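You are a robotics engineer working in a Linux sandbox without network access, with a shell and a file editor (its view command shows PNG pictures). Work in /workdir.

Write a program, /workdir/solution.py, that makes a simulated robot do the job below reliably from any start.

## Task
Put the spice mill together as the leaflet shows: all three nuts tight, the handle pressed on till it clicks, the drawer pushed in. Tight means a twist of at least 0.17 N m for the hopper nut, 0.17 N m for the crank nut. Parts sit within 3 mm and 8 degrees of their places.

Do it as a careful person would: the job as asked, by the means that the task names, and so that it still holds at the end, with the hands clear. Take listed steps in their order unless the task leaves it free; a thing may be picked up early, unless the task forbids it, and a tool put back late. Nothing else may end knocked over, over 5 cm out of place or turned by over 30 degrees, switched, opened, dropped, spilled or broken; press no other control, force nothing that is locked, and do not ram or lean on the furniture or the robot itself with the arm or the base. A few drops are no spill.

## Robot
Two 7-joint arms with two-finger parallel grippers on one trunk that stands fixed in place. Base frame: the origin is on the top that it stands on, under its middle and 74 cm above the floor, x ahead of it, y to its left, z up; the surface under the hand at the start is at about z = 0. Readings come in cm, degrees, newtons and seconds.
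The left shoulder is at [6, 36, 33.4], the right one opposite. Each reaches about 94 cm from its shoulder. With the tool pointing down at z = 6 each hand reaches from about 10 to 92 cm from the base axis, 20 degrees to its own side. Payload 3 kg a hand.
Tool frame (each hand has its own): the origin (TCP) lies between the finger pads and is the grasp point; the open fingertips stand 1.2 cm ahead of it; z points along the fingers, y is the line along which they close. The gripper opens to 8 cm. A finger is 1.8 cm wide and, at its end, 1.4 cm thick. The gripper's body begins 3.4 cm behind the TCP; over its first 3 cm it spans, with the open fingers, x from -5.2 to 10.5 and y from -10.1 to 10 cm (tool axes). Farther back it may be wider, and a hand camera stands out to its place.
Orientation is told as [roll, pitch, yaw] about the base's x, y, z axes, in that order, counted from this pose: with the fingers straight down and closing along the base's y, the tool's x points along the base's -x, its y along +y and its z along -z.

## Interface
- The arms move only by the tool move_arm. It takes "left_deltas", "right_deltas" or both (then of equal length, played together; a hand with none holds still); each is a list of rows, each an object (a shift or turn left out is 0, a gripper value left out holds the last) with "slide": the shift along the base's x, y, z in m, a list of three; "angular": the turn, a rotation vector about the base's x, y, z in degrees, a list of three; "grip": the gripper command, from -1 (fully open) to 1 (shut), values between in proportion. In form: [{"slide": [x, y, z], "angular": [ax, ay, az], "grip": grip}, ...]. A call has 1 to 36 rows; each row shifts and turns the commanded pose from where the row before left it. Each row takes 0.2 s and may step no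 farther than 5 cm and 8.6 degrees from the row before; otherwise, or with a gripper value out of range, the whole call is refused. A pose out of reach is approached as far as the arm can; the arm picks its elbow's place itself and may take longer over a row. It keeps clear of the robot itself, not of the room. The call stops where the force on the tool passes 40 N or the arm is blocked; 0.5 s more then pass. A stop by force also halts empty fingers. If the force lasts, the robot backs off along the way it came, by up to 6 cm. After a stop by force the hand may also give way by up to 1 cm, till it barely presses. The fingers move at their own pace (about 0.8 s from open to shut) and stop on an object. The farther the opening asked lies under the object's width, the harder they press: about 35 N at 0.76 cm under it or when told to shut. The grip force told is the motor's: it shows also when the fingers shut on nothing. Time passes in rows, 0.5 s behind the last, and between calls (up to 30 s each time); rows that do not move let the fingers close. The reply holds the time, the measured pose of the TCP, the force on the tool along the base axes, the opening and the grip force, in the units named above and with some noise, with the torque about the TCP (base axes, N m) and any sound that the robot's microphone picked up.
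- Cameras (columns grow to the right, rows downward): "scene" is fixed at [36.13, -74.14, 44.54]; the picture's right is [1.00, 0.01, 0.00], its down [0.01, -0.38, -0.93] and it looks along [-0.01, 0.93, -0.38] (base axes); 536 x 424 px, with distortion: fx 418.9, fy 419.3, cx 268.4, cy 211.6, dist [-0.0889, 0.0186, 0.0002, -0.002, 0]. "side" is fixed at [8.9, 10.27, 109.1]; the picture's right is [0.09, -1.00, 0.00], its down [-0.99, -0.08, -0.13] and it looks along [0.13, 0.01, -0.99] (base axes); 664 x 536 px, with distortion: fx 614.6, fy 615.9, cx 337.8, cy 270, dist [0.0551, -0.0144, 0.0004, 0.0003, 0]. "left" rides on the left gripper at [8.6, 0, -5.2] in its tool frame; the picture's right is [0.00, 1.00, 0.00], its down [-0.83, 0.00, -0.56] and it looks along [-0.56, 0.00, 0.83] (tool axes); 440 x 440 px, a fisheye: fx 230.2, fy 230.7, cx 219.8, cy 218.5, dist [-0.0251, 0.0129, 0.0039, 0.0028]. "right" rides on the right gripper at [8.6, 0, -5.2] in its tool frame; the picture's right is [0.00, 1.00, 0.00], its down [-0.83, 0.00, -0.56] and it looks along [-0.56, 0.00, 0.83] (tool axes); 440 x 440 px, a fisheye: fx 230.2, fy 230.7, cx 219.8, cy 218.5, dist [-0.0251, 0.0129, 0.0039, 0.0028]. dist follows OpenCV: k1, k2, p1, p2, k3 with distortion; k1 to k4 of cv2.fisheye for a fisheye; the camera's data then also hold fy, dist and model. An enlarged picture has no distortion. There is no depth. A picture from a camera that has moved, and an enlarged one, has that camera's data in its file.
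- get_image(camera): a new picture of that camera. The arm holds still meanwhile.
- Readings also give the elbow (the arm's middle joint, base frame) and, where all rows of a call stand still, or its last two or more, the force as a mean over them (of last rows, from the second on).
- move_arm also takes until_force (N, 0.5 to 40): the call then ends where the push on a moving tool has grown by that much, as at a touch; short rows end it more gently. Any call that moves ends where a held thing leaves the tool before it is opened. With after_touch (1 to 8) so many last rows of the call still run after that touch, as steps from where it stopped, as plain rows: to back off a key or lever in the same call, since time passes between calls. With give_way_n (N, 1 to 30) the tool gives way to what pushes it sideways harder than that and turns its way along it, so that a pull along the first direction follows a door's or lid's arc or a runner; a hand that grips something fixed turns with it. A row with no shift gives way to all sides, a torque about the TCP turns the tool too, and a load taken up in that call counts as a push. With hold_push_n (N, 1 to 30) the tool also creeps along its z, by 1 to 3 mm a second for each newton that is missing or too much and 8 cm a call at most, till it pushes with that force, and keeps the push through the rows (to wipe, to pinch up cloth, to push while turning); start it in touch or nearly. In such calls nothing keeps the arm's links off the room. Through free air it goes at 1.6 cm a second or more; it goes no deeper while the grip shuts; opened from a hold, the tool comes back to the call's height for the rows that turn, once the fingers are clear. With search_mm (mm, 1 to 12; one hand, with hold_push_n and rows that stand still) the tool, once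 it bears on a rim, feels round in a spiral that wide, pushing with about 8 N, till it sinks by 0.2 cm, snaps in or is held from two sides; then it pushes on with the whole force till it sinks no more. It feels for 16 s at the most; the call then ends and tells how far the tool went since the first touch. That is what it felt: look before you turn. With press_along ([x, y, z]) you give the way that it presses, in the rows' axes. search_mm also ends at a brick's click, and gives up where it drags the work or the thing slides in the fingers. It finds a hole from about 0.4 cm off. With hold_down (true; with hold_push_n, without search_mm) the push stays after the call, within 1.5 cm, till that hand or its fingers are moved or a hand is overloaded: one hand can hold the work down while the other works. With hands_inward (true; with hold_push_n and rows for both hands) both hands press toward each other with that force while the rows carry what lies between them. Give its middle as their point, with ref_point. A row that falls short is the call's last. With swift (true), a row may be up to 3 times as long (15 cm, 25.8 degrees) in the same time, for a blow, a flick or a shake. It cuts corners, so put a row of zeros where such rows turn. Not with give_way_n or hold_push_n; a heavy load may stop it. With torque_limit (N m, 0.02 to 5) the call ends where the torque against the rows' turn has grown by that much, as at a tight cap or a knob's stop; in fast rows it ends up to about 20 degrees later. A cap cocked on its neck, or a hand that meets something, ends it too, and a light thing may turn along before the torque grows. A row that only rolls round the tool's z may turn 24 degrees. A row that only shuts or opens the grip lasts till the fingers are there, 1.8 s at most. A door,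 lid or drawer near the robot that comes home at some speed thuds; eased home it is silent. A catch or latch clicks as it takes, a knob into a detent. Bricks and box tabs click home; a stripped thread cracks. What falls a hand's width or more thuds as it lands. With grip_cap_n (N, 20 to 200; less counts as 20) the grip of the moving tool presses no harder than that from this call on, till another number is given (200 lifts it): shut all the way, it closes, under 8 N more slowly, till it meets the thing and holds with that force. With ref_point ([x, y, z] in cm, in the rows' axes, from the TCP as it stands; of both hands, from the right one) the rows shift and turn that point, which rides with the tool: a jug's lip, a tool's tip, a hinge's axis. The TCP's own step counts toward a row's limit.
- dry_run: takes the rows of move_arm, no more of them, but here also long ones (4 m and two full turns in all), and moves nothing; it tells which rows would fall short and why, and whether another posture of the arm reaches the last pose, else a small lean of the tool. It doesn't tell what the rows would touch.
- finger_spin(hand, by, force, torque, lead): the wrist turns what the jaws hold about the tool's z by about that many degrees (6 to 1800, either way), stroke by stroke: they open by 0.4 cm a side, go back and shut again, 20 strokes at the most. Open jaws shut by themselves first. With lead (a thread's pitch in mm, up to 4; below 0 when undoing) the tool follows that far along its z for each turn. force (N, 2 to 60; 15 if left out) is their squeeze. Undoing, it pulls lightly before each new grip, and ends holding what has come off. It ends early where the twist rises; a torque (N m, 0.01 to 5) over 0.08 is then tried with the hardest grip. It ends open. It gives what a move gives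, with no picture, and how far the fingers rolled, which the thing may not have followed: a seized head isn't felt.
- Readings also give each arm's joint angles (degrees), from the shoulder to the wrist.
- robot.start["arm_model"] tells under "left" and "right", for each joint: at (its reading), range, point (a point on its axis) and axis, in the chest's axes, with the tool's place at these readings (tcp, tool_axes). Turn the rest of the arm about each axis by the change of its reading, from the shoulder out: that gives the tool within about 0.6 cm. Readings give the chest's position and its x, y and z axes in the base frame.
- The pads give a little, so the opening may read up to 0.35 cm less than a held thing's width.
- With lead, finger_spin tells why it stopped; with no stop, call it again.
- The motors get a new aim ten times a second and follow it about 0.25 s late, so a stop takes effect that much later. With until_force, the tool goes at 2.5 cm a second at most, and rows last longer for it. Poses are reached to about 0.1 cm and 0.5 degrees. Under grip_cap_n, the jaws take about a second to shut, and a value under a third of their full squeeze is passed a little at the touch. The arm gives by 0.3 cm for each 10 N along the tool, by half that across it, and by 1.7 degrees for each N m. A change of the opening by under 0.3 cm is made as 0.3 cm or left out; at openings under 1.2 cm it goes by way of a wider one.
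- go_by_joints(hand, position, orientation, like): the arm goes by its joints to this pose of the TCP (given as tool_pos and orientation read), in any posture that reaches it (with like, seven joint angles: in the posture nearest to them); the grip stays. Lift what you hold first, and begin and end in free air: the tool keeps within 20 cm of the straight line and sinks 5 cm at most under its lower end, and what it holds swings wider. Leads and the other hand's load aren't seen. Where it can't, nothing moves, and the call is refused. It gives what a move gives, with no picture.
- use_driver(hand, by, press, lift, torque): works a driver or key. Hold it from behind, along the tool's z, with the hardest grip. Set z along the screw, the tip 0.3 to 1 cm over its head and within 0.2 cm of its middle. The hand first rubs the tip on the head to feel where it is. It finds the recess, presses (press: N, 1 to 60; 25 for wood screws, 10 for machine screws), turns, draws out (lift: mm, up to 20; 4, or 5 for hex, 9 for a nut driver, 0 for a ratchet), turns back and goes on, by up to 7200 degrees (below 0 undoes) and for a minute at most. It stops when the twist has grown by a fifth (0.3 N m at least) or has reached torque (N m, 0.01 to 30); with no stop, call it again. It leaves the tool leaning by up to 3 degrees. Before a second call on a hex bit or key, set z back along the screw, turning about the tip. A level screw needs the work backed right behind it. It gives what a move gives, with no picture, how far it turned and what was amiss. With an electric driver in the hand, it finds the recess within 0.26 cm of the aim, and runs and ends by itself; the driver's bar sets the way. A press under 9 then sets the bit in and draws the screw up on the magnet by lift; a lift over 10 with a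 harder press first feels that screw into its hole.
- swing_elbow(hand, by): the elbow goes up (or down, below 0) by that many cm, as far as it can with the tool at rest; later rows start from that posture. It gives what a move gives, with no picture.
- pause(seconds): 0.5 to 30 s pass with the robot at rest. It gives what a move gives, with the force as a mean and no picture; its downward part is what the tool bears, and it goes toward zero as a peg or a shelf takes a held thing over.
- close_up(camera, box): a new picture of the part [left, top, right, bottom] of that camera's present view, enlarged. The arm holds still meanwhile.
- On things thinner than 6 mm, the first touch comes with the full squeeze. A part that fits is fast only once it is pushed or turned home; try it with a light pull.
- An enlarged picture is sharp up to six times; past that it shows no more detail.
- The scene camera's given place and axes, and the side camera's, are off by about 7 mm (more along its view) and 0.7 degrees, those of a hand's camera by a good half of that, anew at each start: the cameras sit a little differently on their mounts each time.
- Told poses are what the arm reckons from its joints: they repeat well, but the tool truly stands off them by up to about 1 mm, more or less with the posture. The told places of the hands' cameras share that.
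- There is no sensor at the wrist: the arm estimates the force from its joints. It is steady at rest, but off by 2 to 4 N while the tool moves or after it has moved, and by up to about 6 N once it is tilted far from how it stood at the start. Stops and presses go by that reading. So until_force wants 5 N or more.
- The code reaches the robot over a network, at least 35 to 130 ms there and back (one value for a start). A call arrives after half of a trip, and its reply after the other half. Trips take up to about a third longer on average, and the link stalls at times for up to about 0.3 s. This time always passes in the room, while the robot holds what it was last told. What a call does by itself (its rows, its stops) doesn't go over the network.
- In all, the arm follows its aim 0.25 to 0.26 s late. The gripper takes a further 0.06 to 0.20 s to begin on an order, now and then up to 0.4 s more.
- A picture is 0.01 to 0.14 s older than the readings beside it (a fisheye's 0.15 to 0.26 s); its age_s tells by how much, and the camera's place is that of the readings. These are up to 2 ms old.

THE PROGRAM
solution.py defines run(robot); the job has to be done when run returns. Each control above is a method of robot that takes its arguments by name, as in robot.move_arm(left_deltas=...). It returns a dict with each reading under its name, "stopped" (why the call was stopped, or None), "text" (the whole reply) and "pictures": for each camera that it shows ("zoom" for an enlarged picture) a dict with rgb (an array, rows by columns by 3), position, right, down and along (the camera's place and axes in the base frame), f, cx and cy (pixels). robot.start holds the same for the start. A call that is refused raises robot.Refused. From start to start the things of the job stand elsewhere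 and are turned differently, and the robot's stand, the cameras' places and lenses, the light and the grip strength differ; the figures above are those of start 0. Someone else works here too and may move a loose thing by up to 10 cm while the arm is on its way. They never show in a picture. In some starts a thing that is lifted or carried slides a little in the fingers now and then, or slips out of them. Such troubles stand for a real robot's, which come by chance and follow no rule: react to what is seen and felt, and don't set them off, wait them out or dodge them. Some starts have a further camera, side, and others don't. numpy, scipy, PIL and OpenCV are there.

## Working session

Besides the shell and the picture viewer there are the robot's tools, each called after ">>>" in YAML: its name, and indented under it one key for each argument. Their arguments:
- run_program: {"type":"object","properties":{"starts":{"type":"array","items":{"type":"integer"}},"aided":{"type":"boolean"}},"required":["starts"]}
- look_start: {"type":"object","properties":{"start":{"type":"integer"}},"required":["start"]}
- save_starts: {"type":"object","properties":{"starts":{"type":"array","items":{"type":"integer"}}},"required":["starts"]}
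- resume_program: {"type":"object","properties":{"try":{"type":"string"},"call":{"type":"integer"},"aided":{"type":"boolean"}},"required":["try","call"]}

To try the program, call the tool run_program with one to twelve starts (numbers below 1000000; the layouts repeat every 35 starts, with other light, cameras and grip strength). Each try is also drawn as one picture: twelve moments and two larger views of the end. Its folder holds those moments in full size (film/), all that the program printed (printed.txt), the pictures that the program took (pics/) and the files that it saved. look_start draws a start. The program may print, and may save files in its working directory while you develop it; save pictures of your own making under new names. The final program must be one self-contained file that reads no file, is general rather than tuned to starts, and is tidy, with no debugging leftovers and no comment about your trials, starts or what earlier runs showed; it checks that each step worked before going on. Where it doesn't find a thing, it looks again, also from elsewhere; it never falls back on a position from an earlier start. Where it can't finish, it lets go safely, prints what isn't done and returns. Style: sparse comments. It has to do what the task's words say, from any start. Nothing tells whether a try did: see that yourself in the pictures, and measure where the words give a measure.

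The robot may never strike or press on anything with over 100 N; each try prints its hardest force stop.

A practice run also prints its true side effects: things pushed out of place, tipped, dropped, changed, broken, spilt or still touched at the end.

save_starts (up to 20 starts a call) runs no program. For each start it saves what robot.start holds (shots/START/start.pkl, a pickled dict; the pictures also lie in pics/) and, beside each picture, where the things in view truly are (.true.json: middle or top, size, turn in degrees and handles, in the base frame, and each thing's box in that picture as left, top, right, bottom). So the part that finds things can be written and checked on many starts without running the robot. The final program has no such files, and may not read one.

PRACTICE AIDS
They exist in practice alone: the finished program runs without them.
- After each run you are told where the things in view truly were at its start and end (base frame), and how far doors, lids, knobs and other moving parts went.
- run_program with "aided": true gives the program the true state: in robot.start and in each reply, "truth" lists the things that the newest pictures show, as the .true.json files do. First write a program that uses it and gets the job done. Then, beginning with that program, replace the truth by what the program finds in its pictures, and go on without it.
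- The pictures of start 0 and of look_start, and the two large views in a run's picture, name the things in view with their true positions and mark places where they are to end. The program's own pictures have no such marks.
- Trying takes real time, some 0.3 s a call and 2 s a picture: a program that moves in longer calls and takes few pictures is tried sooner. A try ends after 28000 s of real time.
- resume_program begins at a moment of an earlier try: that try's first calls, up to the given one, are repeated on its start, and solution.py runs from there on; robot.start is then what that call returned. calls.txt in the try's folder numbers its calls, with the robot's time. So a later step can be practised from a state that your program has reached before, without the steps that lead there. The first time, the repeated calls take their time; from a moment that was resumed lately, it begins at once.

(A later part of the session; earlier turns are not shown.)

```bash
cd /workdir && cat src/c_eye.py src/d_parts.py
```

```text
# ---------------------------------------------------------------- pictures and model fitting

class View:
    """A picture with its camera; mount corrects the camera's told place."""

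    def __init__(self, picture, mount=np.eye(4)):
        self.rgb = picture['rgb']
        axes = Rotation.from_matrix(np.c_[picture['right'], picture['down'], picture['along']]).as_matrix()
        self.told, self.mount = frame(picture['position'], axes), mount
        self.focal = np.array([picture['f'], picture.get('fy', picture['f'])])
        self.centre = np.array([picture['cx'], picture['cy']])
        self.lens, self.dist = picture.get('model'), picture.get('dist')
        self.size = np.array(self.rgb.shape[1::-1])
        self.slopes = {}

    @property
    def pose(self):
        return self.told @ self.mount

    def pixels(self, local):
        xy, z = local[..., :2], local[..., 2:]
        if self.lens == 'fisheye':
            r = norm(xy)[..., None] + 1e-9
            t = np.arctan2(r, z)
            xy = xy / r * t * np.polyval([*self.dist[::-1], 1], t * t)
        else:
            xy = xy / np.maximum(z, 1e-3)
            if self.dist is not None:
                xy = xy * np.polyval([self.dist[1], self.dist[0], 1], np.minimum(norm(xy)[..., None] ** 2, 2))
        return xy * self.focal + self.centre

    def project(self, points):
        return self.pixels(apply(inv(self.pose), points))

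    def rays(self, uv):
        """The directions in which these pixels of a fisheye look."""
        xy = (uv - self.centre) / self.focal
        t = norm(xy)[..., None] / np.polyval([*self.dist[::-1], 1], np.minimum(norm(xy)[..., None] ** 2, 1.2))
        return np.concatenate([unit(xy) * np.sin(t), np.cos(t)], -1) @ self.pose[:3, :3].T

    def inside(self, uv, border=3):
        lit = self.lens != 'fisheye' or norm(uv - self.centre) < 0.555 * self.size[0]
        return ((uv > border) & (uv < self.size - 1 - border)).all(-1) & lit

    def slope(self, blur):
        """Colour gradients along the columns and the rows."""
        if blur not in self.slopes:
            image = cv2.GaussianBlur(np.log(self.rgb.astype(np.float32) + 25), (0, 0), blur)
            self.slopes[blur] = [cv2.Sobel(image, cv2.CV_32F, *d, scale=blur * 2.5 / 8) for d in ((1, 0), (0, 1))]
        return self.slopes[blur]

    def ridges(self, spread):
        """Edge strength for eight directions, shrunk so that a pixel is about this spread; and its scale."""
        shrink = 2 ** int(np.clip(np.log2(spread / 1.2), 0, 3))
        if ('ridges', shrink) not in self.slopes:
            gx, gy = self.slope(1.0 if shrink < 4 else 2.0)
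            xx, xy, yy = ((a * b).mean(2) for a, b in ((gx, gx), (gx, gy), (gy, gy)))
            layers = []
            for a in np.arange(8) * np.pi / 8:
                across = np.maximum(xx * np.cos(a) ** 2 + xy * np.sin(2 * a) + yy * np.sin(a) ** 2, 0)
                layer = saturate(np.sqrt(across), 2 * np.sqrt(np.maximum(xx + yy - across, 0))).astype(np.float32)
                layer = cv2.dilate(layer, np.ones((shrink | 1, shrink | 1), np.uint8))[::shrink, ::shrink]
                layers.append(np.pad(cv2.GaussianBlur(layer, (0, 0), 0.8), 1))
            self.slopes['ridges', shrink] = np.array(layers)
        return self.slopes['ridges', shrink], shrink

    def contrast(self, uv, normal, blur):
        """Step in log brightness across and along lines through these pixels."""
        gx, gy = (sample(g, uv) for g in self.slope(blur))
        nx, ny = normal[..., :1], normal[..., 1:]
        return norm(gx * nx + gy * ny) / 3 ** 0.5, norm(gy * nx - gx * ny) / 3 ** 0.5


def sample(image, uv):
    flat = uv.reshape(-1, 2).astype(np.float32)
    padded = np.r_[flat, np.zeros((-len(flat) % 1024, 2), np.float32)].reshape(-1, 1024, 2)
    values = cv2.remap(image, padded, None, cv2.INTER_LINEAR)
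    return values.reshape(-1, *image.shape[2:])[:len(flat)].reshape(uv.shape[:-1] + image.shape[2:])


def saturate(across, along, level=0.04):
    square = np.maximum(across - 0.7 * along, 0) ** 2
    return square / (square + level ** 2)


class Mesh:
    """Surfaces, each stretched over closed loops with equally many points, and loops marked on them."""

    def __init__(self, *surfaces, marks=()):
        triangles, edges, normals = [], [], []
        for loop in marks:
            edges.append(np.stack([loop, np.roll(loop, -1, 0)], 1))
            normals.append(np.tile([X, Y], (len(loop), 1, 1)))
        for loops in surfaces:
            a = np.array(loops, float)
            b = np.roll(a, -1, 1)
            n = np.cross(b[1:] - a[:-1], a[1:] - b[:-1])
            n = np.where(norm(n)[..., None] > 1e-9, unit(n), np.nan)
            triangles += [np.stack(t, 2).reshape(-1, 3, 3) for t in ((a[:-1], b[:-1], b[1:]), (a[:-1], b[1:], a[1:]))]
            for ends, sides in (((a[1:-1], b[1:-1]), (n[:-1], n[1:])), ((a[:-1], a[1:]), (np.roll(n, 1, 1), n))):
                edges.append(np.stack(ends, 2).reshape(-1, 2, 3))
                normals.append(np.stack(sides, 2).reshape(-1, 2, 3))
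        triangles, edges, normals = map(np.concatenate, (triangles, edges, normals))
        self.triangles = triangles[norm(np.cross(*(triangles[:, 1:] - triangles[:, :1]).transpose(1, 0, 2))) > 1e-6]
        bend = (normals[:, 0] * normals[:, 1]).sum(-1)
        keep = (bend < 0.9999) & (norm(edges[:, 1] - edges[:, 0]) > 1e-4)
        self.edges, self.normals, self.sharp = edges[keep], normals[keep], bend[keep] < 0.55
        self.points = np.unique(self.triangles.reshape(-1, 3).round(2), axis=0)

    def joined(self, other, T):
        both = copy.copy(self)
        for name in ('triangles', 'edges', 'points'):
            setattr(both, name, np.r_[getattr(self, name), apply(T, getattr(other, name))])
        both.normals, both.sharp = np.r_[self.normals, other.normals @ T[:3, :3].T], np.r_[self.sharp, other.sharp]
        return both

    def hides(self, eye, points):
        corners = (self.triangles - eye).transpose(0, 2, 1)
        corners = corners[np.abs(np.linalg.det(corners)) > 1e-6]
        rays = (points - eye).astype(np.float32)
        a, b, c = (rays @ row.T for row in np.linalg.inv(corners).astype(np.float32).transpose(1, 0, 2))
        return ((np.minimum(np.minimum(a, b), c) > -1e-4) & (a + b + c > 1 + 0.08 / norm(rays)[:, None])).any(1)

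    def outline(self, eye):
        """The creases and the contour edges as seen from eye."""
        facing = np.einsum('eij,ej->ei', self.normals, self.edges.mean(1) - eye)
        return self.edges[self.sharp | (facing.prod(1) < 0)]


def traced(view, mesh, T, screens=(), count=300):
    """Points and tangents on the outline that shows in this view, less what the screens (mesh, pose) hide."""
    eye = view.pose[:3, 3]
    edges = mesh.outline(apply(inv(T), eye))
    run = edges[:, 1] - edges[:, 0]
    seen = norm(np.cross(run, unit(edges.mean(1) - apply(inv(T), eye)))) + 1e-6
    end = np.cumsum(seen)
    s = (np.arange(10 * count) + 0.5) * end[-1] / (10 * count)
    i = np.searchsorted(end, s)
    points, tangents = edges[i, 1] - run[i] * ((end[i] - s) / seen[i])[:, None], unit(run[i])
    keep = np.flatnonzero(view.inside(view.project(apply(T, points))))
    keep = keep[::len(keep) // (2 * count) + 1]
    for screen, S in ((mesh, T), *screens):
        keep = keep[~screen.hides(apply(inv(S), eye), apply(inv(S) @ T, points[keep]))]
    return points[keep], tangents[keep]


def drawn(view, T, points, tangents):
    uv = view.project(apply(T, points))
    run = unit(view.project(apply(T, points + 0.01 * tangents)) - uv)
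    return uv, run[:, ::-1] * (1, -1)


def extent(uv):
    """A weight toward one for outlines that spread over enough of the picture to tell something."""
    cells = len(np.unique((uv // 4).astype(int), axis=0))
    return cells / (cells + 6)


def matched(view, uv, normal, reach):
    """Offset to the likeliest edge on each normal, and its weight."""
    blur = 1.0 if reach < 5 else 2.0
    t = np.arange(-int(2.5 * reach / blur) - 2, int(2.5 * reach / blur) + 3) * blur
    across, along = view.contrast(uv[:, None] + t[:, None] * normal[:, None], normal[:, None], blur)
    peak = (across[:, 1:-1] >= across[:, 2:]) & (across[:, 1:-1] > across[:, :-2])
    worth = (saturate(across, along) * (1 + np.minimum(across, 0.5)) * np.exp(-t * t / 2 / reach ** 2))[:, 1:-1] * peak
    rows, i = np.arange(len(uv)), worth.argmax(1)
    a, b, c = (across[rows, i + k] for k in range(3))
    return t[i + 1] + blur * np.clip((a - c) / (2 * (a - 2 * b + c) - 1e-9), -0.5, 0.5), worth[rows, i]


def nudge(x):
    return frame(x[:3], turn(x[3:]))


def fit(views, mesh, pose_of, spread, reach=0.4, screens=(), count=300, mount_of=None, start=None):
    """Finds the parameters, each with this spread about zero, that lay the mesh on the views' edges.

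    pose_of(x, view) gives the mesh's pose; returns x and the share of the outline that is seen.
    """
    spread = np.array(spread, float)
    x = np.zeros(len(spread)) if start is None else np.array(start, float)

    def pose(x, view):
        if mount_of:
            view.mount = mount_of(x)
        return pose_of(x, view)

    for stage, share in enumerate((1, 0.7, 0.5, 0.35, 0.25, 0.15, 0.1, 0.05, 0.0, 0.0, 0.0)):
        if stage in (0, 4, 8):
            lines = [traced(v, mesh, pose(x, v), screens(v) if callable(screens) else screens, count) for v in views]
        H, g, found = np.diag(spread ** -2.0), -x / spread ** 2, [np.zeros(20)]
        for view, (points, tangents) in zip(views, lines):
            if len(points) < 5:
                continue
            T = pose(x, view)
            uv, normal = drawn(view, T, points, tangents)
            pixels = max(1.3, share * reach * view.focal[0] / norm(apply(T, points[0]) - view.pose[:3, 3]))
            offset, weight = matched(view, uv, normal, pixels)
            J = np.stack([((view.project(apply(pose(x + d, view), points)) - uv) * normal).sum(1) / 1e-3
                          for d in 1e-3 * np.eye(len(x))], 1)
            found.append(np.minimum(weight, 1) * extent(uv))
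            weight = weight * 60 / count / pixels ** 2
            H, g = H + J.T @ (J * weight[:, None]), g + J.T @ (weight * offset)
        x = x + np.linalg.solve(H, g)
    for view in views:
        pose(x, view)
    return x, np.concatenate(found).mean()


def grid(reach, step, axes=(X, Y)):
    steps = np.arange(-int(reach / step), int(reach / step) + 1) * step
    shifts = np.array(list(itertools.product(steps, repeat=len(axes)))) @ np.array(axes)
    return shifts[norm(shifts) <= reach + 1e-6]


def search(view, mesh, poses, shifts, step, screens=(), keep=1):
    """The poses, each tried with all these shifts, whose outlines best meet the view's edges, as (score, pose)."""
    eye, found = view.pose, []
    layers, shrink = view.ridges(step * view.focal[0] / norm(poses[0][:3, 3] - eye[:3, 3]))
    for T in poses:
        points, tangents = traced(view, mesh, T, screens, 90)
        if len(points) < 10:
            continue
        uv, normal = drawn(view, T, points, tangents)
        way = np.round(np.arctan2(normal[:, 1], normal[:, 0]) * 8 / np.pi).astype(int) % 8
        local = apply(inv(eye) @ T, points).astype(np.float32) + (shifts @ eye[:3, :3]).astype(np.float32)[:, None]
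        cells = np.clip(view.pixels(local) / shrink + 1.5, 0, np.array(layers.shape[:0:-1]) - 1).astype(int)
        score = layers[way, cells[..., 1], cells[..., 0]].sum(1) / (len(points) + 5) * extent(uv)
        for _ in range(keep):
            top = score.argmax()
            found.append((score[top], shifted(T, shifts[top])))
            score = np.where(norm(shifts - shifts[top]) > 2.1 * step, score, 0)
    return sorted(found, key=lambda item: -item[0])[:keep]


def refine(views, mesh, T, spread, reach=0.3, screens=(), axes=np.eye(3), pivot=(0, 0, 0)):
    """Fits a pose near T; spread is that of the shifts along and the turns about these axes."""
    centre = apply(T, pivot)

    def pose_of(x, _=None):
        R = turn(axes @ x[3:])
        return frame(centre + axes @ x[:3] + R @ (T[:3, 3] - centre), R @ T[:3, :3])

    x, score = fit(views, mesh, pose_of, np.maximum(spread, 1e-3), reach, screens)
    return score, pose_of(x)


def lifted(outline, z):
    return np.c_[outline, np.full(len(outline), z)]


def circle(radius, x=0.0, count=36):
    a = np.linspace(0, 2 * np.pi, count, endpoint=False)
    return np.c_[x + radius * np.cos(a), radius * np.sin(a)]


def oblong(hx, hy, rounding=0.0, x=0.0, y=0.0):
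    arc = np.linspace(0, 90, 6) if rounding else np.array([45.0])
    a = np.radians(np.concatenate([arc + 90 * k for k in range(4)]))
    corner = np.repeat([(1, 1), (-1, 1), (-1, -1), (1, -1)], len(arc), 0) * (hx - rounding, hy - rounding)
    return corner + rounding * np.c_[np.cos(a), np.sin(a)] + (x, y)


def polygon(angles, sides):
    """Where rays at these angles meet a convex outline given by its sides (heading, distance)."""
    a, (normal, distance) = np.radians(angles), np.array(sides, float).T
    r = 1 / (np.cos(a[:, None] - np.radians(normal)) / distance).max(1)
    return np.c_[r * np.cos(a), r * np.sin(a)]


def regular(angles, count, distance):
    return polygon(angles, [(360 / count * k, distance) for k in range(count)])


def stack(*layers):
    return [lifted(outline, z) for outline, z in layers]


def prism(outline, low, high):
    middle = 0 * outline + outline.mean(0)
    return stack((middle, low), (outline, low), (outline, high), (middle, high))


def lathe(*profile, x=0.0, count=36):
    return stack(*[(circle(r, x, count), z) for r, z in profile])


# ---------------------------------------------------------------- the parts
# Each part's frame has its origin on its axis, level with its foot. Fronts face -y.

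CASE_TOP, BEARING, STUD_X, STUD_TOP, FRONT, SILL = 8.6, 6.42, 7.2, 10.5, -5.49, 1.0
SHEET, IN_HOLDER = at(z=0.25, roll=60), at(z=0.8)


def on_front(half_width, low, high):
    return apply(at(0, FRONT, roll=90), lifted(oblong(half_width, (high - low) / 2, y=(high + low) / 2), 0))


def case_mesh():
    corner = heading((8.65, -FRONT))
    angles = np.sort(np.r_[0:360:10, corner, 180 - corner, 180 + corner, 360 - corner])
    body = polygon(angles, [(0, 8.65), (90, -FRONT), (180, 8.65), (270, -FRONT)])
    pocket, bore = regular(angles, 6, 2.15), 1.7 * unit(body)
    wood = stack((0.9 * body, SILL), (body, SILL), (body, CASE_TOP), (pocket * 1.043, CASE_TOP),
                 (pocket, CASE_TOP - 0.1), (pocket, 6.9), (bore, 6.9), (bore, 5.5))
    studs = [lathe((0.3, CASE_TOP), (0.3, STUD_TOP - 0.1), (0.22, STUD_TOP), (0, STUD_TOP), x=x, count=16)
             for x in (STUD_X, -STUD_X)]
    return Mesh(prism(oblong(9.49, 6.6, 0.3), 0.2, 0.8), wood, prism(oblong(2.5, 0.81), 5.6, BEARING), *studs,
                marks=[lifted(circle(0.48), BEARING), lifted(pocket, CASE_TOP - 0.1),
                       on_front(4.28, SILL, 4.55), on_front(4.0, 4.95, 6.55)])


def hopper_mesh():
    quarter = np.array([(8.7, 0.84), (8.62, 1.13), (8.42, 1.38), (8.16, 1.53), (2.9, 2.85)])
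    half = np.r_[quarter, quarter[::-1] * (-1, 1)]
    holes = [lifted(circle(0.36, x, 16), 0.47) for x in (STUD_X, -STUD_X)]
    bowl = lathe((2.85, 0.47), (2.76, 0.47), (3.6, 4.5), (3.3, 4.5), (2.46, 0.47))
    return Mesh(prism(np.r_[half, -half], 0, 0.47), bowl,
                marks=[lifted(oblong(3.18, 0.9), 4.5), lifted(circle(0.55), 4.5), *holes])


def spindle_mesh():
    return Mesh(lathe((0, 0), (0.25, 0), (0.33, 0.1), (0.33, 0.95), (1.3, 0.95), (1.3, 1.62), (0.665, 3.58),
                      (0.5, 3.58), (0.5, 8.9), (0, 8.9), count=24),
                prism(oblong(0.354, 0.354), 8.9, 9.68),
                lathe((0.293, 9.68), (0.293, 10.7), (0.21, 10.78), (0, 10.78), count=16))


def ring_mesh():
    flats = regular(np.arange(0, 360, 10), 6, 2.1)
    return Mesh(stack((0.9 * flats, 0), (flats, 0), (flats, 2.4), (circle(1.65), 2.4), (circle(1.28), 1.2),
                      (circle(1.45), 0), (0.9 * flats, 0)), marks=[lifted(circle(1.28), 1.2)])


def crank_mesh():
    hub, tip = oblong(4.63, 0.89, 0.42, 3.59), oblong(4.63, 0.89, 0.7, 3.59)
    return Mesh(prism(np.r_[tip[:6], hub[6:18], tip[18:]], 0, 0.78),
                lathe((0.4, 0.78), (0.4, 2.28), (0.3, 2.38), (0, 2.38), x=STUD_X, count=16),
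                marks=[lifted(oblong(0.385, 0.385), 0.78)])


def drawer_mesh():
    outer, inner = oblong(4.17, 4.7, 0.25, y=4.7), oblong(3.85, 4.38, 0.05, y=4.7)
    middle = 0 * outer + (0, 4.7)
    knob = lathe((0.45, 0), (0.45, 0.8), (0.87, 1.18), (0.87, 1.98), (0, 1.98), count=24)
    return Mesh(stack((middle, 0), (outer, 0), (outer, 3.25), (inner, 3.25), (inner, 0.4), (middle, 0.4)),
                prism(oblong(4.78, 0.37, y=-0.5), 0, 3.75), apply(at(0, -0.87, 1.92, roll=90), knob))


def leaflet_mesh():
    panels = [lifted(oblong(4.3, 3.0, x=15.3, y=4.8), 0), lifted(oblong(4.9, 2.3, x=5.1, y=20.7), 0)]
    return Mesh(apply(SHEET, prism(oblong(21, 15.2, y=15.2), -0.1, 0)), marks=apply(SHEET, panels))


def washer(radius, hole, height, bevel):
    return Mesh(lathe((0.9, 0), (radius - bevel, 0), (radius, bevel), (radius, height - bevel),
                      (radius - bevel, height), (hole, height), (hole, 0), (0.9, 0)))


def post(radius, low, high, x=0.0, y=0.0):
    return block(at(x, y, (low + high) / 2), (radius, radius, (high - low) / 2), radius)


def slab(hx, hy, low, high, x=0.0, y=0.0):
    return block(at(x, y, (low + high) / 2), (hx, hy, (high - low) / 2))


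def across(width, z, yaws=range(0, 360, 20), x=0.0, y=0.0):
    """Holds (frame, width): the pads meet at the frame's origin, closing along its y."""
    return [(at(x, y, z, yaw), width) for yaw in yaws]


def endwise(width):
    return [(at(z=width / 2, roll=roll), width) for roll in (90, -90)]


class Kind:
    """A part's shape and how it is handled.

    The mesh is to see it by, the blocks to avoid it and the spheres to carry it. A turn by period maps it on
    itself (0: any turn). It is fitted by one of its holds and may be shifted about by the spare ones too.
    Besides upright it can lie in the rests given as (pitch, roll). The jaws open by play round it, and it counts
    as seen where a share sure of its outline shows.
    """

    def __init__(self, name, tint, mesh, blocks, spheres=(), period=360, holds=(), spare=(), rests=(), play=1.6, sure=0.42):
        self.name, self.tint, self.mesh, self.blocks, self.period = name, tint, mesh, blocks, period
        self.play, self.sure = play, sure
        self.holds, self.spare = list(holds), list(spare)
        self.spheres = np.array(spheres, float).reshape(-1, 4)
        self.middle = (mesh.points.min(0) + mesh.points.max(0)) / 2
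        self.radius = norm(mesh.points - self.middle).max()
        self.rests = []
        for pitch, roll in ((0, 0), *rests):
            T = at(pitch=pitch, roll=roll)
            self.rests.append(shifted(T, -np.r_[apply(T, self.middle)[:2], apply(T, mesh.points)[:, 2].min()]))

    def spread(self, width):
        return min(width + self.play, 8)


# A colour against the table's: log ratios of red to green and of green to blue, the greatest brightness, and the
# share of a part that shows it at the least.
Tint = collections.namedtuple('Tint', 'red yellow bright share')
WALNUT, BEECH, RED = Tint(0.29, 0.2, 0, 0.25), Tint(0.16, 0.26, 0.4, 0.55), Tint(0.7, 0.03, 0.3, 0.15)
BRASS, GREEN = Tint(0.2, 0.66, 2, 0.2), Tint(-0.42, 0.3, 0, 0.5)
STEEL, IRON, BLACK = Tint(0, 0, 2, 0.8), Tint(0, 0, -0.3, 0.35), Tint(0, 0, -0.6, 0.5)

CASE = Kind('case', WALNUT, case_mesh(),
            [slab(9.5, 6.6, 0, SILL), slab(8.7, 5.5, 0, CASE_TOP), post(0.3, 8, STUD_TOP, STUD_X),
             post(0.3, 8, STUD_TOP, -STUD_X)], sure=0.3)
HOLDER = Kind('holder', BEECH, Mesh(prism(oblong(3, 3), 0, 1.8)), [slab(3, 3, 0, 1.8)], period=90)
SPINDLE = Kind('spindle', STEEL, spindle_mesh(), [post(1.3, 1, 3), post(0.5, 0, 9), post(0.35, 9, 10.8)],
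               [(0, 0, 1.5, 1.5)] + bead((0, 0, 4), (0, 0, 10), 0.7, 4), 90,
               across(1.0, 7.65, range(0, 360, 30)), rests=[(96.3, 0)], sure=0.33)
RING = Kind('burr ring', IRON, ring_mesh(), [post(2.4, 0, 2.4)], [(*p, 1.2, 1.2) for p in circle(1.3, count=6)], 60,
            across(4.2, 1.75, range(30, 360, 60)), endwise(2.4), [(90, 0), (180, 0)])
HOPPER = Kind('hopper', RED, hopper_mesh(), [slab(8.7, 1.9, 0, 0.5), slab(5.5, 2.8, 0, 0.5), post(3.6, 0, 4.5)],
              [(0, 0, 3.3, 3.3)] + [(x, y, 1, 1) for x in (-7.8, -5.5, 5.5, 7.8) for y in (-1, 1)], 180,
              across(1.8, 4.3, (0, 180)) + across(7.0, 4.4), rests=[(0, 99.5), (180, 0)], play=0.9)
NUT = Kind('hopper nut', BRASS, washer(1.25, 0.32, 1.3, 0.07), [post(1.25, 0, 1.3)], [(0, 0, 1.2, 1.2)], 0,
           across(2.4, 1.0), rests=[(90, 0)])
COLLAR = Kind('collar', GREEN, washer(1.2, 0.535, 1.1, 0.06), [post(1.2, 0, 1.1)], [(0, 0, 1.2, 1.2)], 0,
              across(2.35, 1.0), rests=[(90, 0)])
CRANK = Kind('crank', STEEL, crank_mesh(), [slab(4.65, 0.9, 0, 0.8, 3.6), post(0.4, 0, 2.4, STUD_X)],
             bead((-0.2, 0, 0.9), (7.4, 0, 0.9), 0.9, 6), 360, across(1.78, 1.0, (0, 180), x=1.6),
             across(1.78, 0.5, (0, 180), x=4) + across(0.8, 1.9, (60, 90, 120, 240, 270, 300), x=STUD_X),
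             [(0, 90), (0, -90), (-11.4, 180)], sure=0.35)
CAP = Kind('crank nut', BLACK, Mesh(lathe((0, 1.4), (0.32, 1.4), (0.32, 0), (1.25, 0), (1.25, 1.24), (1.11, 1.68),
                                   (0.65, 1.9), (0, 2.0)), marks=[lifted(circle(1.11), 1.68)]),
           [post(1.25, 0, 2)], [(0, 0, 1.25, 1.25)], 0, across(2.4, 1.0), rests=[(90, 0), (180, 0)])
HANDLE = Kind('handle', BEECH, Mesh(lathe((0, 1.7), (0.41, 1.7), (0.41, 0), (0.96, 0), (1.21, 0.8), (1.315, 1.9),
                                   (1.3, 3.0), (0.77, 3.5), (0, 3.52))),
              [post(1.3, 0, 3.5)], [(0, 0, 1.2, 1.15), (0, 0, 2.3, 1.25)], 0,
              across(2.6, 2.3), endwise(3.5), [(94, 0), (180, 0)])
DRAWER = Kind('drawer', BEECH, drawer_mesh(),
              [slab(4.2, 4.7, 0, 3.3, y=4.7), slab(4.8, 0.45, 0, 3.8, y=-0.45), slab(0.9, 1, 1, 2.8, y=-1.9)],
              [(x, y, 1.8, 1.8) for x in (-3, 0, 3) for y in (0.5, 3, 5.5, 8)], 360,
              across(1.74, 1.92, (90, 270), y=-2.45) + across(0.32, 2.3, (90, 270), 4, 2.3)
              + across(0.32, 2.3, (90, 270), -4, 2.3), across(0.32, 2.3, (0, 180), 0, 9.24), [(90, 0), (-90, 0), (180, 0)],
              sure=0.33)
MILL = Kind('mill', WALNUT, CASE.mesh, CASE.blocks + [post(3.6, 8, 13.1), post(1.3, 8, 17.2), slab(8.5, 1.3, 8, 10.5),
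                                              slab(4.2, 0.9, 14.3, 15.2, 4), post(1.35, 15, 18.6, STUD_X)])
LEAFLET = Kind('leaflet', WALNUT, leaflet_mesh(),
               [block(SHEET @ at(0, 15.2, -1), (21.5, 15.8, 1.4)), slab(15, 5, 0, 12, y=15)])


class Part:
    """A thing on the table; once it is fitted, seat is its pose on the case."""

    def __init__(self, kind, pose=None):
        self.kind, self.pose, self.seat = kind, pose, None
        self.tried, self.to_turn, self.tumbled = [], 0, False

    def grudge(self, hand, grasp):
        """An extra cost for grasps like those already tried."""
        return sum(0.4 for h, g in self.tried if h is hand and norm(turn_between(g, grasp)) < 25)

    @property
    def rests(self):
        """The ways it may lie on the table, the likeliest first."""
        usual = self.kind.rests[self.kind in (SPINDLE, HANDLE)]
        return [usual] + [rest for rest in self.kind.rests if rest is not usual and self.tumbled and self.kind is not SPINDLE]

    @property
    def middle(self):
        return apply(self.pose, self.kind.middle)

    @property
    def points(self):
        return apply(self.pose, self.kind.mesh.points)

    @property
    def blocks(self):
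        return [(self.pose @ T, half, rounding) for T, half, rounding in self.kind.blocks]


def gripper_mesh(width):
    fingers = [prism(oblong(hx, hy, y=side * (width / 2 + y)), low, high) for side in (-1, 1)
               for hx, hy, y, low, high in ((1.0, 0.72, 0.66, -0.7, 1.25), (1.15, 0.8, 1.5, -1.8, -0.6), (1.2, 1.0, 1.9, -4, -1.7))]
    return Mesh(*fingers, prism(oblong(2.1, 10.2), -9, -3.3))
```

```bash
cd /workdir && cat src/e_robot.py src/f_look.py
```

```text
# ---------------------------------------------------------------- the robot

CAMERA = frame((8.6, 0, -5.2), unit(np.array([[0, 1, 0], [-0.827, 0, -0.562], [-0.562, 0, 0.827]])).T)


def opening(width):
    return float(np.clip(1 - width / 4, -1, 1))


class Hand:
    def __init__(self, cell, name):
        start = cell.robot.start
        self.cell, self.name = cell, name
        self.arm = Kinematics(start['arm_model'][name], np.array(start['chest position']))
        self.mount = np.eye(4)
        self.held, self.grasp, self.span = None, None, 0.0
        self.way_out = []

    def read(self, what):
        return np.array(self.cell.state[f'{self.name}_{what}'], float)

    @property
    def other(self):
        return next(hand for hand in self.cell.hands if hand is not self)

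    @property
    def q(self):
        return self.read('joint angles')

    @property
    def width(self):
        return float(self.read('width'))

    @property
    def pose(self):
        roll, pitch, yaw = self.read('orientation')
        return at(*self.read('tool_pos'), yaw, pitch, roll) @ DOWN

    def riders(self, width=None):
        spheres = finger_spheres(self.width if width is None else width)
        if self.held:
            load = self.held.kind.spheres
            spheres = np.r_[spheres, np.c_[apply(self.grasp, load[:, :3]), load[:, 3]]]
        return spheres

    def room(self, width=None, without=(), alone=False):
        """This arm's room; alone: as it will be once the other arm is parked."""
        other = self.other
        centres, radii = other.arm.spheres(other.home if alone else other.q, other.riders())
        return Room(self.arm, self.riders(width), self.cell.blocks(without), self.cell.stand, (centres[0], radii))

    def rows(self, T, step=3.0, swing=7.0):
        now = self.pose
        shift, swivel = T[:3, 3] - now[:3, 3], turn_between(now, T)
        count = int(max(norm(shift) / step, norm(swivel) / swing)) + 1
        return [{'slide': list(shift / count / 100), 'angular': list(swivel / count)}] * count

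    def move(self, control, **arguments):
        reply = self.cell.call(control, **arguments)
        if self.held and abs(self.width - self.span) > 0.12: log('WIDTH', self.span, self.width)  #D
        if self.held and ('left the tool' in str(reply['stopped']) or self.width < min(0.15, self.span - 0.15)):
            part, self.held = self.held, None
            part.pose = self.pose @ self.grasp
            raise Failed(f'the {part.kind.name} slipped out of the fingers')
        return reply

    def play(self, rows, **options):
        for i in range(0, len(rows), 36):
            reply = self.move('move_arm', **{f'{self.name}_deltas': rows[i:i + 36]}, **options)
            if reply['stopped']:
                break
        return reply

    def line(self, T, step=3.0, swing=7.0):
        stopped = self.play(self.rows(T, step, swing))['stopped']
        if stopped or norm((self.pose - T)[:3, 3]) > 1:
            raise Failed(f"the {self.name} hand did not get there: {stopped or 'out of reach'}")

    def touch(self, T, step, force):
        """Goes toward T and tells whether it met something on the way."""
        return bool(self.play(self.rows(T, step), until_force=force)['stopped'])

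    def settle(self, T):
        """Goes to T and takes up what friction in the joints leaves over."""
        self.line(T, 2.0)
        for _ in range(4):
            now = self.pose
            if norm(T[:3, 3] - now[:3, 3]) < 0.05 and norm(turn_between(now, T)) < 0.4:
                break
            self.line(blend(now, T, 0.6))

    def grip(self, width, **options):
        return self.play([{'grip': opening(width)}], **options)

    def hop(self, q, T=None):
        T = self.arm.tool(q) if T is None else T
        angles = Rotation.from_matrix((T @ DOWN)[:3, :3]).as_euler('xyz', degrees=True)
        try:
            stopped = self.move('go_by_joints', hand=self.name, position=T[:3, 3].tolist(),
                                orientation=angles.tolist(), like=q.tolist())['stopped']
        except self.cell.robot.Refused as why:
            log('REFUSED', self.name, why, self.q, q.round(1), self.other.q)  #D
            for share in np.linspace(self.q, q, 5)[1:]:
                self.line(self.arm.tool(share))
        else:
            if stopped:
                raise Failed(f'the {self.name} arm was stopped: {stopped}')

    def travel(self, goal, T=None, without=()):
        """Goes to these joint angles round whatever is in the way."""
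        last, self.way_out = self.q, []
        for point in self.room(without=without).path(last, goal):
            count = int(np.abs(point - last)[:6].max() / 60) + 1
            for q in np.linspace(last, point, count + 1)[1:]:
                self.hop(q, T if np.allclose(q, goal) else None)
            last = point
        self.way_out = [self.pose]
        watch(self.cell)  #D

    def back_out(self):
        """Returns to where the last travel ended."""
        while self.way_out:
            self.line(self.way_out.pop(), 1.5)

    @property
    def screens(self):
        screens = [(gripper_mesh(self.width), self.pose)]
        return screens + [(self.held.kind.mesh, self.pose @ self.grasp)] if self.held else screens

    def picture(self):
        return View(self.cell.call('get_image', camera=self.name)['pictures'][self.name], self.mount)

    def zoom(self, points, margin=1.0):
        """An enlarged picture that holds these points."""
        wide = self.cell.lenses[self.name]
        local = apply(inv(self.pose @ CAMERA @ self.mount), points)
        uv = wide.pixels(local)
        half = np.ptp(uv, axis=0).max() / 2 + margin * wide.focal[0] / norm(local).min()
        half = int(np.clip(half, wide.size[0] / 12, wide.size[0] * 0.33))
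        middle = np.clip((uv.min(0) + uv.max(0)) / 2, half, wide.size - half).astype(int)
        box = [*(middle - half).tolist(), *(middle + half).tolist()]
        return View(self.cell.call('close_up', camera=self.name, box=box)['pictures']['zoom'], self.mount)


class Cell:
    """The robot and what it knows of the table."""

    def __init__(self, robot):
        self.robot, self.state = robot, robot.start
        self.hands = [Hand(self, name) for name in HANDS]
        self.stand = stand_blocks([hand.arm.shoulder for hand in self.hands])
        self.lenses = {name: View(picture) for name, picture in robot.start['pictures'].items()}
        self.parts, self.sides, self.unseen = {}, {-1: 66, 1: 66}, []
        self.suspect = None
        for hand in self.hands:
            T = at(36, 48 * np.sign(hand.arm.shoulder[1]), 42) @ DOWN
            postures = hand.arm.postures(T)
            hand.home = postures[(hand.arm.awkwardness(postures) + norm(postures - hand.q) / 300).argmin()]

    @property
    def case(self):
        return self.parts['case']

    @property
    def known(self):
        held = [hand.held for hand in self.hands]
        return [part for part in self.parts.values() if part.pose is not None and part not in held]

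    @property
    def loose(self):
        return [part for part in self.parts.values() if part.kind.holds and part.seat is None]

    def place(self, part, pose):
        """Notes a part's pose; the case takes the fitted parts along."""
        part.pose = pose
        for other in self.parts.values() if part.kind is CASE else ():
            if other.seat is not None:
                other.pose = pose @ other.seat

    def call(self, control, **arguments):
        reply = getattr(self.robot, control)(**arguments)
        if 'left_tool_pos' in reply:
            self.state = reply
        dbg_call(self, control, arguments, reply)  #D
        return reply

    def blocks(self, without=()):
        """The things on the table, the wall behind it, and the sides, of which no more is free than the parts need."""
        for side in (-1, 1):
            self.sides[side] = max([self.sides[side]] + [side * part.middle[1] + 14 for part in self.known])
        walls = [slab(50, 150, 0, 150, x=123.5)] + [slab(150, 50, 0, 150, y=side * (y + 50)) for side, y in self.sides.items()]
        return walls + self.unseen + [blk for part in self.known if part not in without for blk in part.blocks]


# ---------------------------------------------------------------- looking

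def back(T, by):
    return T @ at(z=-by)


def park(hand):
    if np.abs(hand.q - hand.home).max() > 15:
        hand.travel(hand.home)


def go_to_any(cell, poses):
    """Brings the handier hand to the handiest of these poses, the first ones preferred, and returns it."""
    plans = []
    for hand in cell.hands:
        room = hand.room(alone=True)
        for rank, T in enumerate(poses):
            plan = room.follow([T])
            if plan:
                cost = plan[0] + norm(plan[1][0] - hand.q) / 100 + rank / len(poses) + 3 * bool(hand.held)
                plans.append((cost, hand, T, plan[1][0]))
    if not plans:
        raise Failed('no hand gets there to look')
    _, hand, T, q = min(plans, key=best)
    park(hand.other)
    hand.travel(q, T)
    return hand


def look_at(cell, point, distance, slant, yaws):
    """Aims a hand's camera at the point, looking down at this slant in one of these directions."""
    aim = at(*-apply(CAMERA, distance * Z))
    return go_to_any(cell, [at(*point, yaw, 34 - slant) @ DOWN @ aim for yaw in yaws])


def screens_for(hand, part):
    others = [p for p in hand.cell.parts.values() if p not in (part, hand.held) and p.pose is not None
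              and p.kind is not LEAFLET and norm(p.middle - part.middle) < p.kind.radius + part.kind.radius + 3]
    return hand.screens + [(p.kind.mesh, p.pose) for p in others]


def sight(hand, part, reach=0.8):
    """Measures a part that stands near where it is thought to be."""
    kind, screens = part.kind, screens_for(hand, part)
    view = hand.zoom(part.points, reach + 0.3)
    swing = min(np.degrees(reach / kind.radius), 15) if kind.period or abs(part.pose[2, 2]) < 0.5 else 0
    centre, T = at(*part.middle), shifted(part.pose, -part.pose[2, 3] * Z * (kind is CASE))
    poses = [centre @ at(yaw=a) @ inv(centre) @ T for a in np.unique(np.linspace(-swing, swing, 5))]
    found = search(view, kind.mesh, poses, grid(reach, reach / 6), reach / 6, screens)
    score, pose = refine([view], kind.mesh, found[0][1] if found else T, (0.3, 0.3, 0.05, 0, 0, swing), 0.2, screens,
                         pivot=kind.middle)
    log('sight', kind.name, round(score, 2), fmt(pose), 'moved', fmt(inv(part.pose) @ pose))  #D
    dbg('sight ' + kind.name, view, [(kind.mesh, pose)], screens, kind=kind.name, tool=hand.pose, w=hand.width)  #D
    if score < kind.sure:
        raise Failed(f'the {kind.name} is not where it was')
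    hand.cell.place(part, pose)


def offset_along(hand, part, way, reach):
    """How far a fitted part stands off its seat along this way; infinite if it is not seen there."""
    mesh, screens = part.kind.mesh, screens_for(hand, part)
    view = hand.zoom(np.r_[part.points, part.points + reach * way], 0.6)
    found = search(view, mesh, [part.pose], np.arange(-0.2, reach, 0.1)[:, None] * way, 0.12, screens, 2)
    spread = (*(0.06 + 0.2 * np.abs(way)), 1, 1, 2)
    score, pose = max([(0.0, part.pose)] + [refine([view], mesh, T, spread, 0.15, screens) for _, T in found], key=best)
    log('offset', part.kind.name, round(score, 2), fmt(inv(part.pose) @ pose))  #D
    dbg('seat ' + part.kind.name, view, [(mesh, pose)], screens, kind=part.kind.name, tool=hand.pose, w=hand.width)  #D
    return (pose - part.pose)[:3, 3] @ way if score >= part.kind.sure else np.inf


def inspect(hand):
    """Measures how the held part sits in the fingers, and tells whether it is seen well."""
    part, tool = hand.held, hand.pose
    T, screens, mesh = tool @ hand.grasp, hand.screens[:1], part.kind.mesh
    points = apply(T, mesh.points)
    view = hand.zoom(points, 0.6)

    def fitted(pose, swing):
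        spread, pivot = (0.2, 0.1, 0.2, 1, swing, 2), apply(inv(pose), tool[:3, 3])
        score, pose = refine([view], mesh, pose, spread, 0.25, screens, tool[:3, :3], pivot)
        slid = norm(apply(pose @ inv(T), tool[:3, 3]) - tool[:3, 3])
        return score - 0.015 * slid - norm(turn_between(T, pose)) / 500, pose

    score, part.pose = fitted(T, 2)
    if score < 0.6:
        down = unit(tool[2, 1] * tool[:3, 1] - Z)
        shifts = np.concatenate([grid(1.1, 0.15, (tool[:3, 0], tool[:3, 2])) + k * down for k in range(4)])
        view = view if score > part.kind.sure + 0.1 else hand.zoom(np.r_[points, points + 3 * down], 1)
        found = [search(view, mesh, [tool @ at(pitch=pitch) @ hand.grasp for pitch in pitches], shifts, 0.15, screens, 2)
                 for pitches in (range(-8, 9, 4), range(12, 40, 5), range(-37, -11, 5), range(42, 90, 6), range(-84, -40, 6))]
        others = [fitted(pose, 4) for _, pose in itertools.chain(*found)]
        score, part.pose = max([(score, part.pose)] + [(s - 0.04, pose) for s, pose in others], key=best)
    log('inspect', part.kind.name, round(score, 2), 'change', fmt(inv(tool) @ part.pose @ inv(hand.grasp)), dbg_held(part))  #D
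    dbg('held ' + part.kind.name, view, [(mesh, part.pose)], screens, kind=part.kind.name, tool=tool, w=hand.width, before=T)  #D
    if score >= part.kind.sure:
        hand.grasp = inv(tool) @ part.pose
    return score >= part.kind.sure


def calibrate(hand):
    """Finds the camera's true place on the hand from views of the case."""
    cell, case = hand.cell, hand.cell.parts['case']
    park(hand.other)
    room, views = hand.room(), []
    plans = [(T, room.follow([T])) for T in (at(*case.pose[:2, 3] + (x, 0), 24) @ DOWN for x in (0, -4, 4))]
    T, (_, (q,)) = min((plan for plan in plans if plan[1]), key=lambda plan: plan[1][0])
    hand.travel(q, T)
    first = hand.q
    for last in sorted((-160, -45, 70), key=lambda a: abs(a - first[6])):
        hand.travel(np.r_[hand.q[:6], last])
        views.append(hand.zoom(case.points, 2))
    hand.line(shifted(hand.pose, -9 * unit((hand.arm.shoulder - T[:3, 3]) * (0, 1, 0))))
    views.append(hand.zoom(case.points, 2))
    x = None
    for reach in (1.2, 0.3):
        x, score = fit(views, CASE.mesh, lambda x, _: case.pose @ at(x[6], x[7], 0, x[8]), [0.5] * 8 + [2], reach,
                       mount_of=lambda x: nudge(x[:6]), start=x)
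    hand.mount = nudge(x[:6])
    cell.place(case, case.pose @ at(x[6], x[7], 0, x[8]))
    log('calibrated', hand.name, x.round(3), round(score, 2))  #D
```

```bash
cd /workdir && cat src/g_move.py
```

```text
# ---------------------------------------------------------------- picking and placing

AWKWARD = 3.5
Move = collections.namedtuple('Move', 'cost hand grasp width q_from goal q_to')
# How a part is fitted on a base: its seats there, the pitches of the grasp, and the offsets it passes on its way.
Fitting = collections.namedtuple('Fitting', 'base seats pitches way')


@functools.cache
def grasps(kind, pitches, spare=False):
    """The tool's poses on the part, with its width there, to which the open fingers come without meeting it."""
    found = []
    for (hold, width), pitch in itertools.product(kind.holds + kind.spare * spare, pitches):
        grasp = hold @ at(pitch=pitch) @ DOWN @ at(z=-0.35)
        front = [(x, side * (kind.spread(width) / 2 + y), z) for x in (-1, 0, 1) for side in (-1, 1)
                 for y, z in ((0.1, 1.25), (0.7, 1.25), (1.35, 1.25), (2.2, -0.7), (2.8, -1.8))]
        front += [(x, y, -3.2) for x in (-2, 0, 2) for y in range(-10, 11)]
        if not kind.mesh.hides(apply(grasp, -80 * Z), apply(grasp, front)).any():
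            found.append((grasp, width))
    return found


def off_table(grasp, *poses):
    """The grasp, raised on the part till the fingertips clear the table with the part at each of these poses."""
    for pose in poses:
        T = pose @ grasp
        lowest = T[2, 3] + 1.2 * T[2, 2] - 0.9 * abs(T[2, 0]) - 3 * abs(T[2, 1])
        grasp = inv(pose) @ shifted(T, max(0, 0.15 - lowest) * Z)
    return grasp


def lift_off(part, pose, T):
    """Where the tool goes from T once it holds the part at this pose: off the mill or out of the holder straight up."""
    if pose[2, 3] > 5:
        return shifted(T, max(17.5 - pose[2, 3], 3) * Z)
    return shifted(T, 5 * Z) if part.kind is SPINDLE else shifted(back(T, 4), Z)


def reach_for(room, part, pose, grasp):
    """Cost and postures for reaching to the part at this pose and away again, or None."""
    T = pose @ grasp
    if T[2, 2] < -0.2 and abs(T[2, 1]) < 0.15:
        return room.follow([back(T, 6), shifted(T, 0.3 * Z), lift_off(part, pose, T)])


def retreat(T):
    return shifted(back(T, 5), 2 * Z)


def way_in(fitting, seat, grasp):
    poses = [fitting.base.pose @ at(*offset) @ seat @ grasp for offset in fitting.way]
    return poses + [retreat(poses[-1])]


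def plan_fitting(cell, part, pose, fitting):
    """The best way to take the part from this pose straight to the case, or None."""
    moves = []
    for hand in cell.hands:
        rooms, at_seat = {}, {}
        for grasp, width in grasps(part.kind, fitting.pitches):
            room = rooms.setdefault(width, hand.room(part.kind.spread(width), (part,), alone=True))
            grasp = off_table(grasp, pose)
            pick = reach_for(room, part, pose, grasp)
            for seat in fitting.seats if pick else ():
                key = (width, *(seat @ grasp).round(2).ravel())
                if key not in at_seat:
                    at_seat[key] = room.follow(way_in(fitting, seat, grasp))
                if at_seat[key]:
                    cost, postures = at_seat[key]
                    cost += pick[0] + norm(pick[1][-1] - postures[0]) / 250 + 1 + grasp[2, 2] + width / 10
                    cost += part.grudge(hand, grasp)
                    moves.append(Move(cost, hand, grasp, width, pick[1][0], seat, postures[0]))
    return min(moves, key=best, default=None)


def plan_delivery(hand, fitting):
    """The best way to fit the part as it sits in the fingers, or None."""
    part, grasp, width = hand.held, inv(hand.grasp), hand.span
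    hand.held = None
    room = hand.room(width + 1, (part,), alone=True)
    hand.held = part
    plans = [(seat, room.follow(way_in(fitting, seat, grasp))) for seat in fitting.seats]
    return min((Move(plan[0] + norm(plan[1][0] - hand.q) / 100, hand, grasp, width, None, seat, plan[1][0])
                for seat, plan in plans if plan), key=best, default=None)


def free_spots(cell, part, reserved=()):
    """A few places on the table with room for the part and a hand."""
    spots = np.array([(x, y, 0) for x in range(16, 50, 2) for y in range(-44, 46, 2)], float)
    room = np.min([block_distance(blk, spots + h * Z) + (3 if blk[0][2, 3] + blk[1][2] < 2.6 else 0)
                   for blk in [*cell.blocks((part,)), *cell.stand, *reserved] for h in (1, 8)], 0) - part.kind.radius
    worth = np.where(room > 4.5, np.minimum(room, 11) - norm(spots - part.middle) / 12, -np.inf)
    for _ in range(5):
        if np.isfinite(worth.max()):
            spot = spots[worth.argmax()]
            yield spot
            worth[norm(spots - spot) < 14] = -np.inf


def places(cell, part, pose, reserved=()):
    """The rests that are no less upright than this pose, the most upright first, each with spots for it."""
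    for rest in sorted(part.kind.rests, key=lambda T: -T[2, 2]):
        if part.kind is SPINDLE and rest[2, 2] > 0.9:
            yield IN_HOLDER, cell.parts['holder'].pose[:3, 3]
        elif rest[2, 2] > pose[2, 2] - 0.3:
            yield from ((rest, spot) for spot in free_spots(cell, part, reserved))


def plan_puts(room, part, grasp, rest, spot):
    for goal in (at(*spot, yaw) @ rest for yaw in range(0, 360, 30)):
        put = reach_for(room, part, goal, grasp)
        if put:
            yield put[0], goal, put[1][-1]


def plan_shifts(cell, part, pose, reserved=()):
    """Ways to set the part down elsewhere."""
    picks = []
    for hand in cell.hands:
        for grasp, width in grasps(part.kind, range(0, 360, 10), True):
            if (pose @ grasp)[2, 2] < -0.2:
                room = hand.room(part.kind.spread(width), (part,), alone=True)
                pick = reach_for(room, part, pose, off_table(grasp, pose))
                if pick:
                    extra = 1 + (pose @ grasp)[2, 2] + part.grudge(hand, grasp)
                    picks.append((pick[0] + extra, extra, hand, grasp, width, room))
    picks.sort(key=best)
    for rest, spot in places(cell, part, pose, reserved):
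        moves = []
        usable = [p for p in picks if (rest @ p[3])[2, 2] < -0.2 and abs((rest @ p[3])[2, 1]) < 0.15]
        for _, extra, hand, grasp, width, room in usable[:8]:
            grasp = off_table(grasp, pose, rest)
            pick = reach_for(room, part, pose, grasp)
            for cost, goal, q in plan_puts(room, part, grasp, rest, spot) if pick else ():
                cost += pick[0] + extra + norm(pick[1][-1] - q) / 250
                moves.append(Move(cost, hand, grasp, width, pick[1][0], goal, q))
        yield from sorted(moves, key=best)[:2]


def plan_shift(cell, part, pose, fitting, depth):
    """A move on the table after which the part can be fitted with at most depth more such moves."""
    plans = []
    for move in itertools.islice(plan_shifts(cell, part, pose), 12):
        then = plan_shift(cell, part, move.goal, fitting, depth - 1) if depth else \
            plan_fitting(cell, part, move.goal, fitting)
        if then:
            plans.append(move._replace(cost=move.cost + then.cost))
        if len(plans) == (1 if depth else 6):
            break
    return min(plans, key=best, default=None)


def take(part, move):
    hand = move.hand
    hand.cell.suspect = part
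    park(hand.other)
    part.tried.append((hand, move.grasp))
    hand.grip(part.kind.spread(move.width))
    hand.travel(move.q_from, back(part.pose @ move.grasp, 6))
    sight(hand, part)
    T = part.pose @ move.grasp
    hand.line(back(T, 3))
    if hand.touch(T, 0.5, 12) and norm((hand.pose - T)[:3, 3]) > 0.5:
        raise Failed(f'the fingers met something at the {part.kind.name}')
    hand.settle(T)
    hand.grip(0)
    log('gripped', brief(hand.cell.state, hand.name))  #D
    if not -0.45 < hand.width - move.width < 0.3:
        hand.grip(part.kind.spread(move.width))
        raise Failed(f'the fingers missed the {part.kind.name}')
    hand.held, hand.grasp, hand.span = part, inv(hand.pose) @ part.pose, hand.width
    hand.grasp[1, 3] = inv(move.grasp)[1, 3]
    hand.way_out = [lift_off(part, part.pose, hand.pose)]
    hand.back_out()
    inspect(hand)


def let_go(hand, pose, width, away):
    """Leaves the held part at this pose and takes the open hand away from it."""
    hand.held.pose, hand.held = pose, None
    hand.grip(min(width, 8))
    hand.way_out = [away]
    hand.back_out()


def put(hand, goal, q):
    part = hand.held
    hand.travel(q, lift_off(part, goal, goal @ inv(hand.grasp)))
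    inspect(hand)
    T = goal @ inv(hand.grasp)
    if not hand.touch(shifted(T, Z), 0.5, 10):
        hand.touch(shifted(T, -0.1 * Z), 0.2, 6)
    log('put', brief(hand.cell.state, hand.name))  #D
    let_go(hand, goal, part.kind.spread(hand.span), back(hand.pose, 6))


def set_down(hand, reserved=()):
    """Puts the held part on the table, to be taken anew."""
    part, hand.held = hand.held, None
    room = hand.room(part.kind.spread(hand.span), (part,))
    hand.held = part
    for rest, spot in places(hand.cell, part, DOWN, reserved):
        plans = list(plan_puts(room, part, off_table(inv(hand.grasp), rest), rest, spot))
        if plans:
            return put(hand, *min(plans, key=lambda plan: plan[0] + norm(plan[2] - hand.q) / 100)[1:])
    raise Failed(f'no place to put the {part.kind.name} down')


def steady(move):
    """Whether the held part still sits in the fingers as the move has it."""
    slip = move.hand.grasp @ move.grasp
    return norm(slip[:3, 3]) < 0.8 and norm(turn_between(np.eye(4), slip)) < 10


def shift_part(part, move, reserved=()):
    log('shift', part.kind.name, move.hand.name, round(move.cost, 2), fmt(part.pose @ move.grasp @ DOWN), fmt(move.goal))  #D
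    take(part, move)
    if steady(move):
        put(move.hand, move.goal, move.q_to)
    else:
        set_down(move.hand, reserved)


def put_aside(cell, part, reserved):
    """Takes a loose part out of the reserved blocks; tells whether there was a way."""
    move = min(itertools.islice(plan_shifts(cell, part, part.pose, reserved), 6), key=best, default=None)
    if move:
        shift_part(part, move, reserved)
    return bool(move)


def pick_up(cell, part, fitting):
    """Takes the part and returns the move that fits it, or else shifts it or a neighbour so that there will be one."""
    move = plan_fitting(cell, part, part.pose, fitting)
    shifts = (plan_shift(cell, part, part.pose, fitting, depth) for depth in range(1 if move else 3))
    shift = None if move and move.cost < AWKWARD else next(filter(None, shifts), None)
    if move and not (shift and shift.cost < move.cost):
        log('fit plan', part.kind.name, move.hand.name, round(move.cost, 2), move.width, fmt(move.grasp @ DOWN))  #D
        take(part, move)
        return move
    if shift:
        return shift_part(part, shift)
    neighbours = sorted(((gap(other.blocks, part.points), other) for other in cell.loose if other is not part), key=best)
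    if not any(put_aside(cell, other, [post(8, 0, 5, *part.middle[:2])]) for away, other in neighbours if away < 12):
        raise Failed(f'no way to take the {part.kind.name}')


def fetch(cell, part, fitting):
    """Brings the part before its seat, setting it down on the way if it needs another grasp."""
    for _ in range(8):
        hand = next((hand for hand in cell.hands if hand.held is part), None)
        move = plan_delivery(hand, fitting) if hand else pick_up(cell, part, fitting)
        if move and steady(move):
            move.hand.travel(move.q_to, way_in(fitting, move.goal, move.grasp)[0])
            return move
        if hand:
            set_down(hand)
    raise Failed(f'no way to bring the {part.kind.name} to its place')


def line_up(move, base, offset):
    """Holds the part at this offset from its seat, going by pictures of both; returns the tool's pose at the seat."""
    hand, name = move.hand, move.hand.held.kind.name
    for reach in (0.8, 0.4):
        sight(hand, base, reach)
        if not inspect(hand):
            raise Failed(f'the {name} is not seen well in the fingers')
        if not steady(move):
            raise Failed(f'the {name} has shifted in the fingers')
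        hand.settle(base.pose @ at(*offset) @ move.goal @ inv(hand.grasp))
    hand.way_out.append(hand.pose)
    log('aligned', brief(hand.cell.state, hand.name))  #D
    return base.pose @ move.goal @ inv(hand.grasp)


def feel_in(hand, T, slack=0.35):
    """Lowers the held part till the tool is at T, feeling round where it bears on a rim."""
    hand.touch(shifted(T, -0.15 * Z), 0.15, 6)
    log('lowered', (hand.pose - T)[:3, 3].round(2), brief(hand.cell.state, hand.name))  #D
    for _ in range(2):
        if (hand.pose - T)[2, 3] > slack:
            hand.play([{}] * 5, hold_push_n=8, search_mm=3, press_along=[0, 0, -1])
            log('felt', (hand.pose - T)[:3, 3].round(2), brief(hand.cell.state, hand.name))  #D
    if (hand.pose - T)[2, 3] > slack:
        raise Failed(f'the {hand.held.kind.name} does not go in')
```

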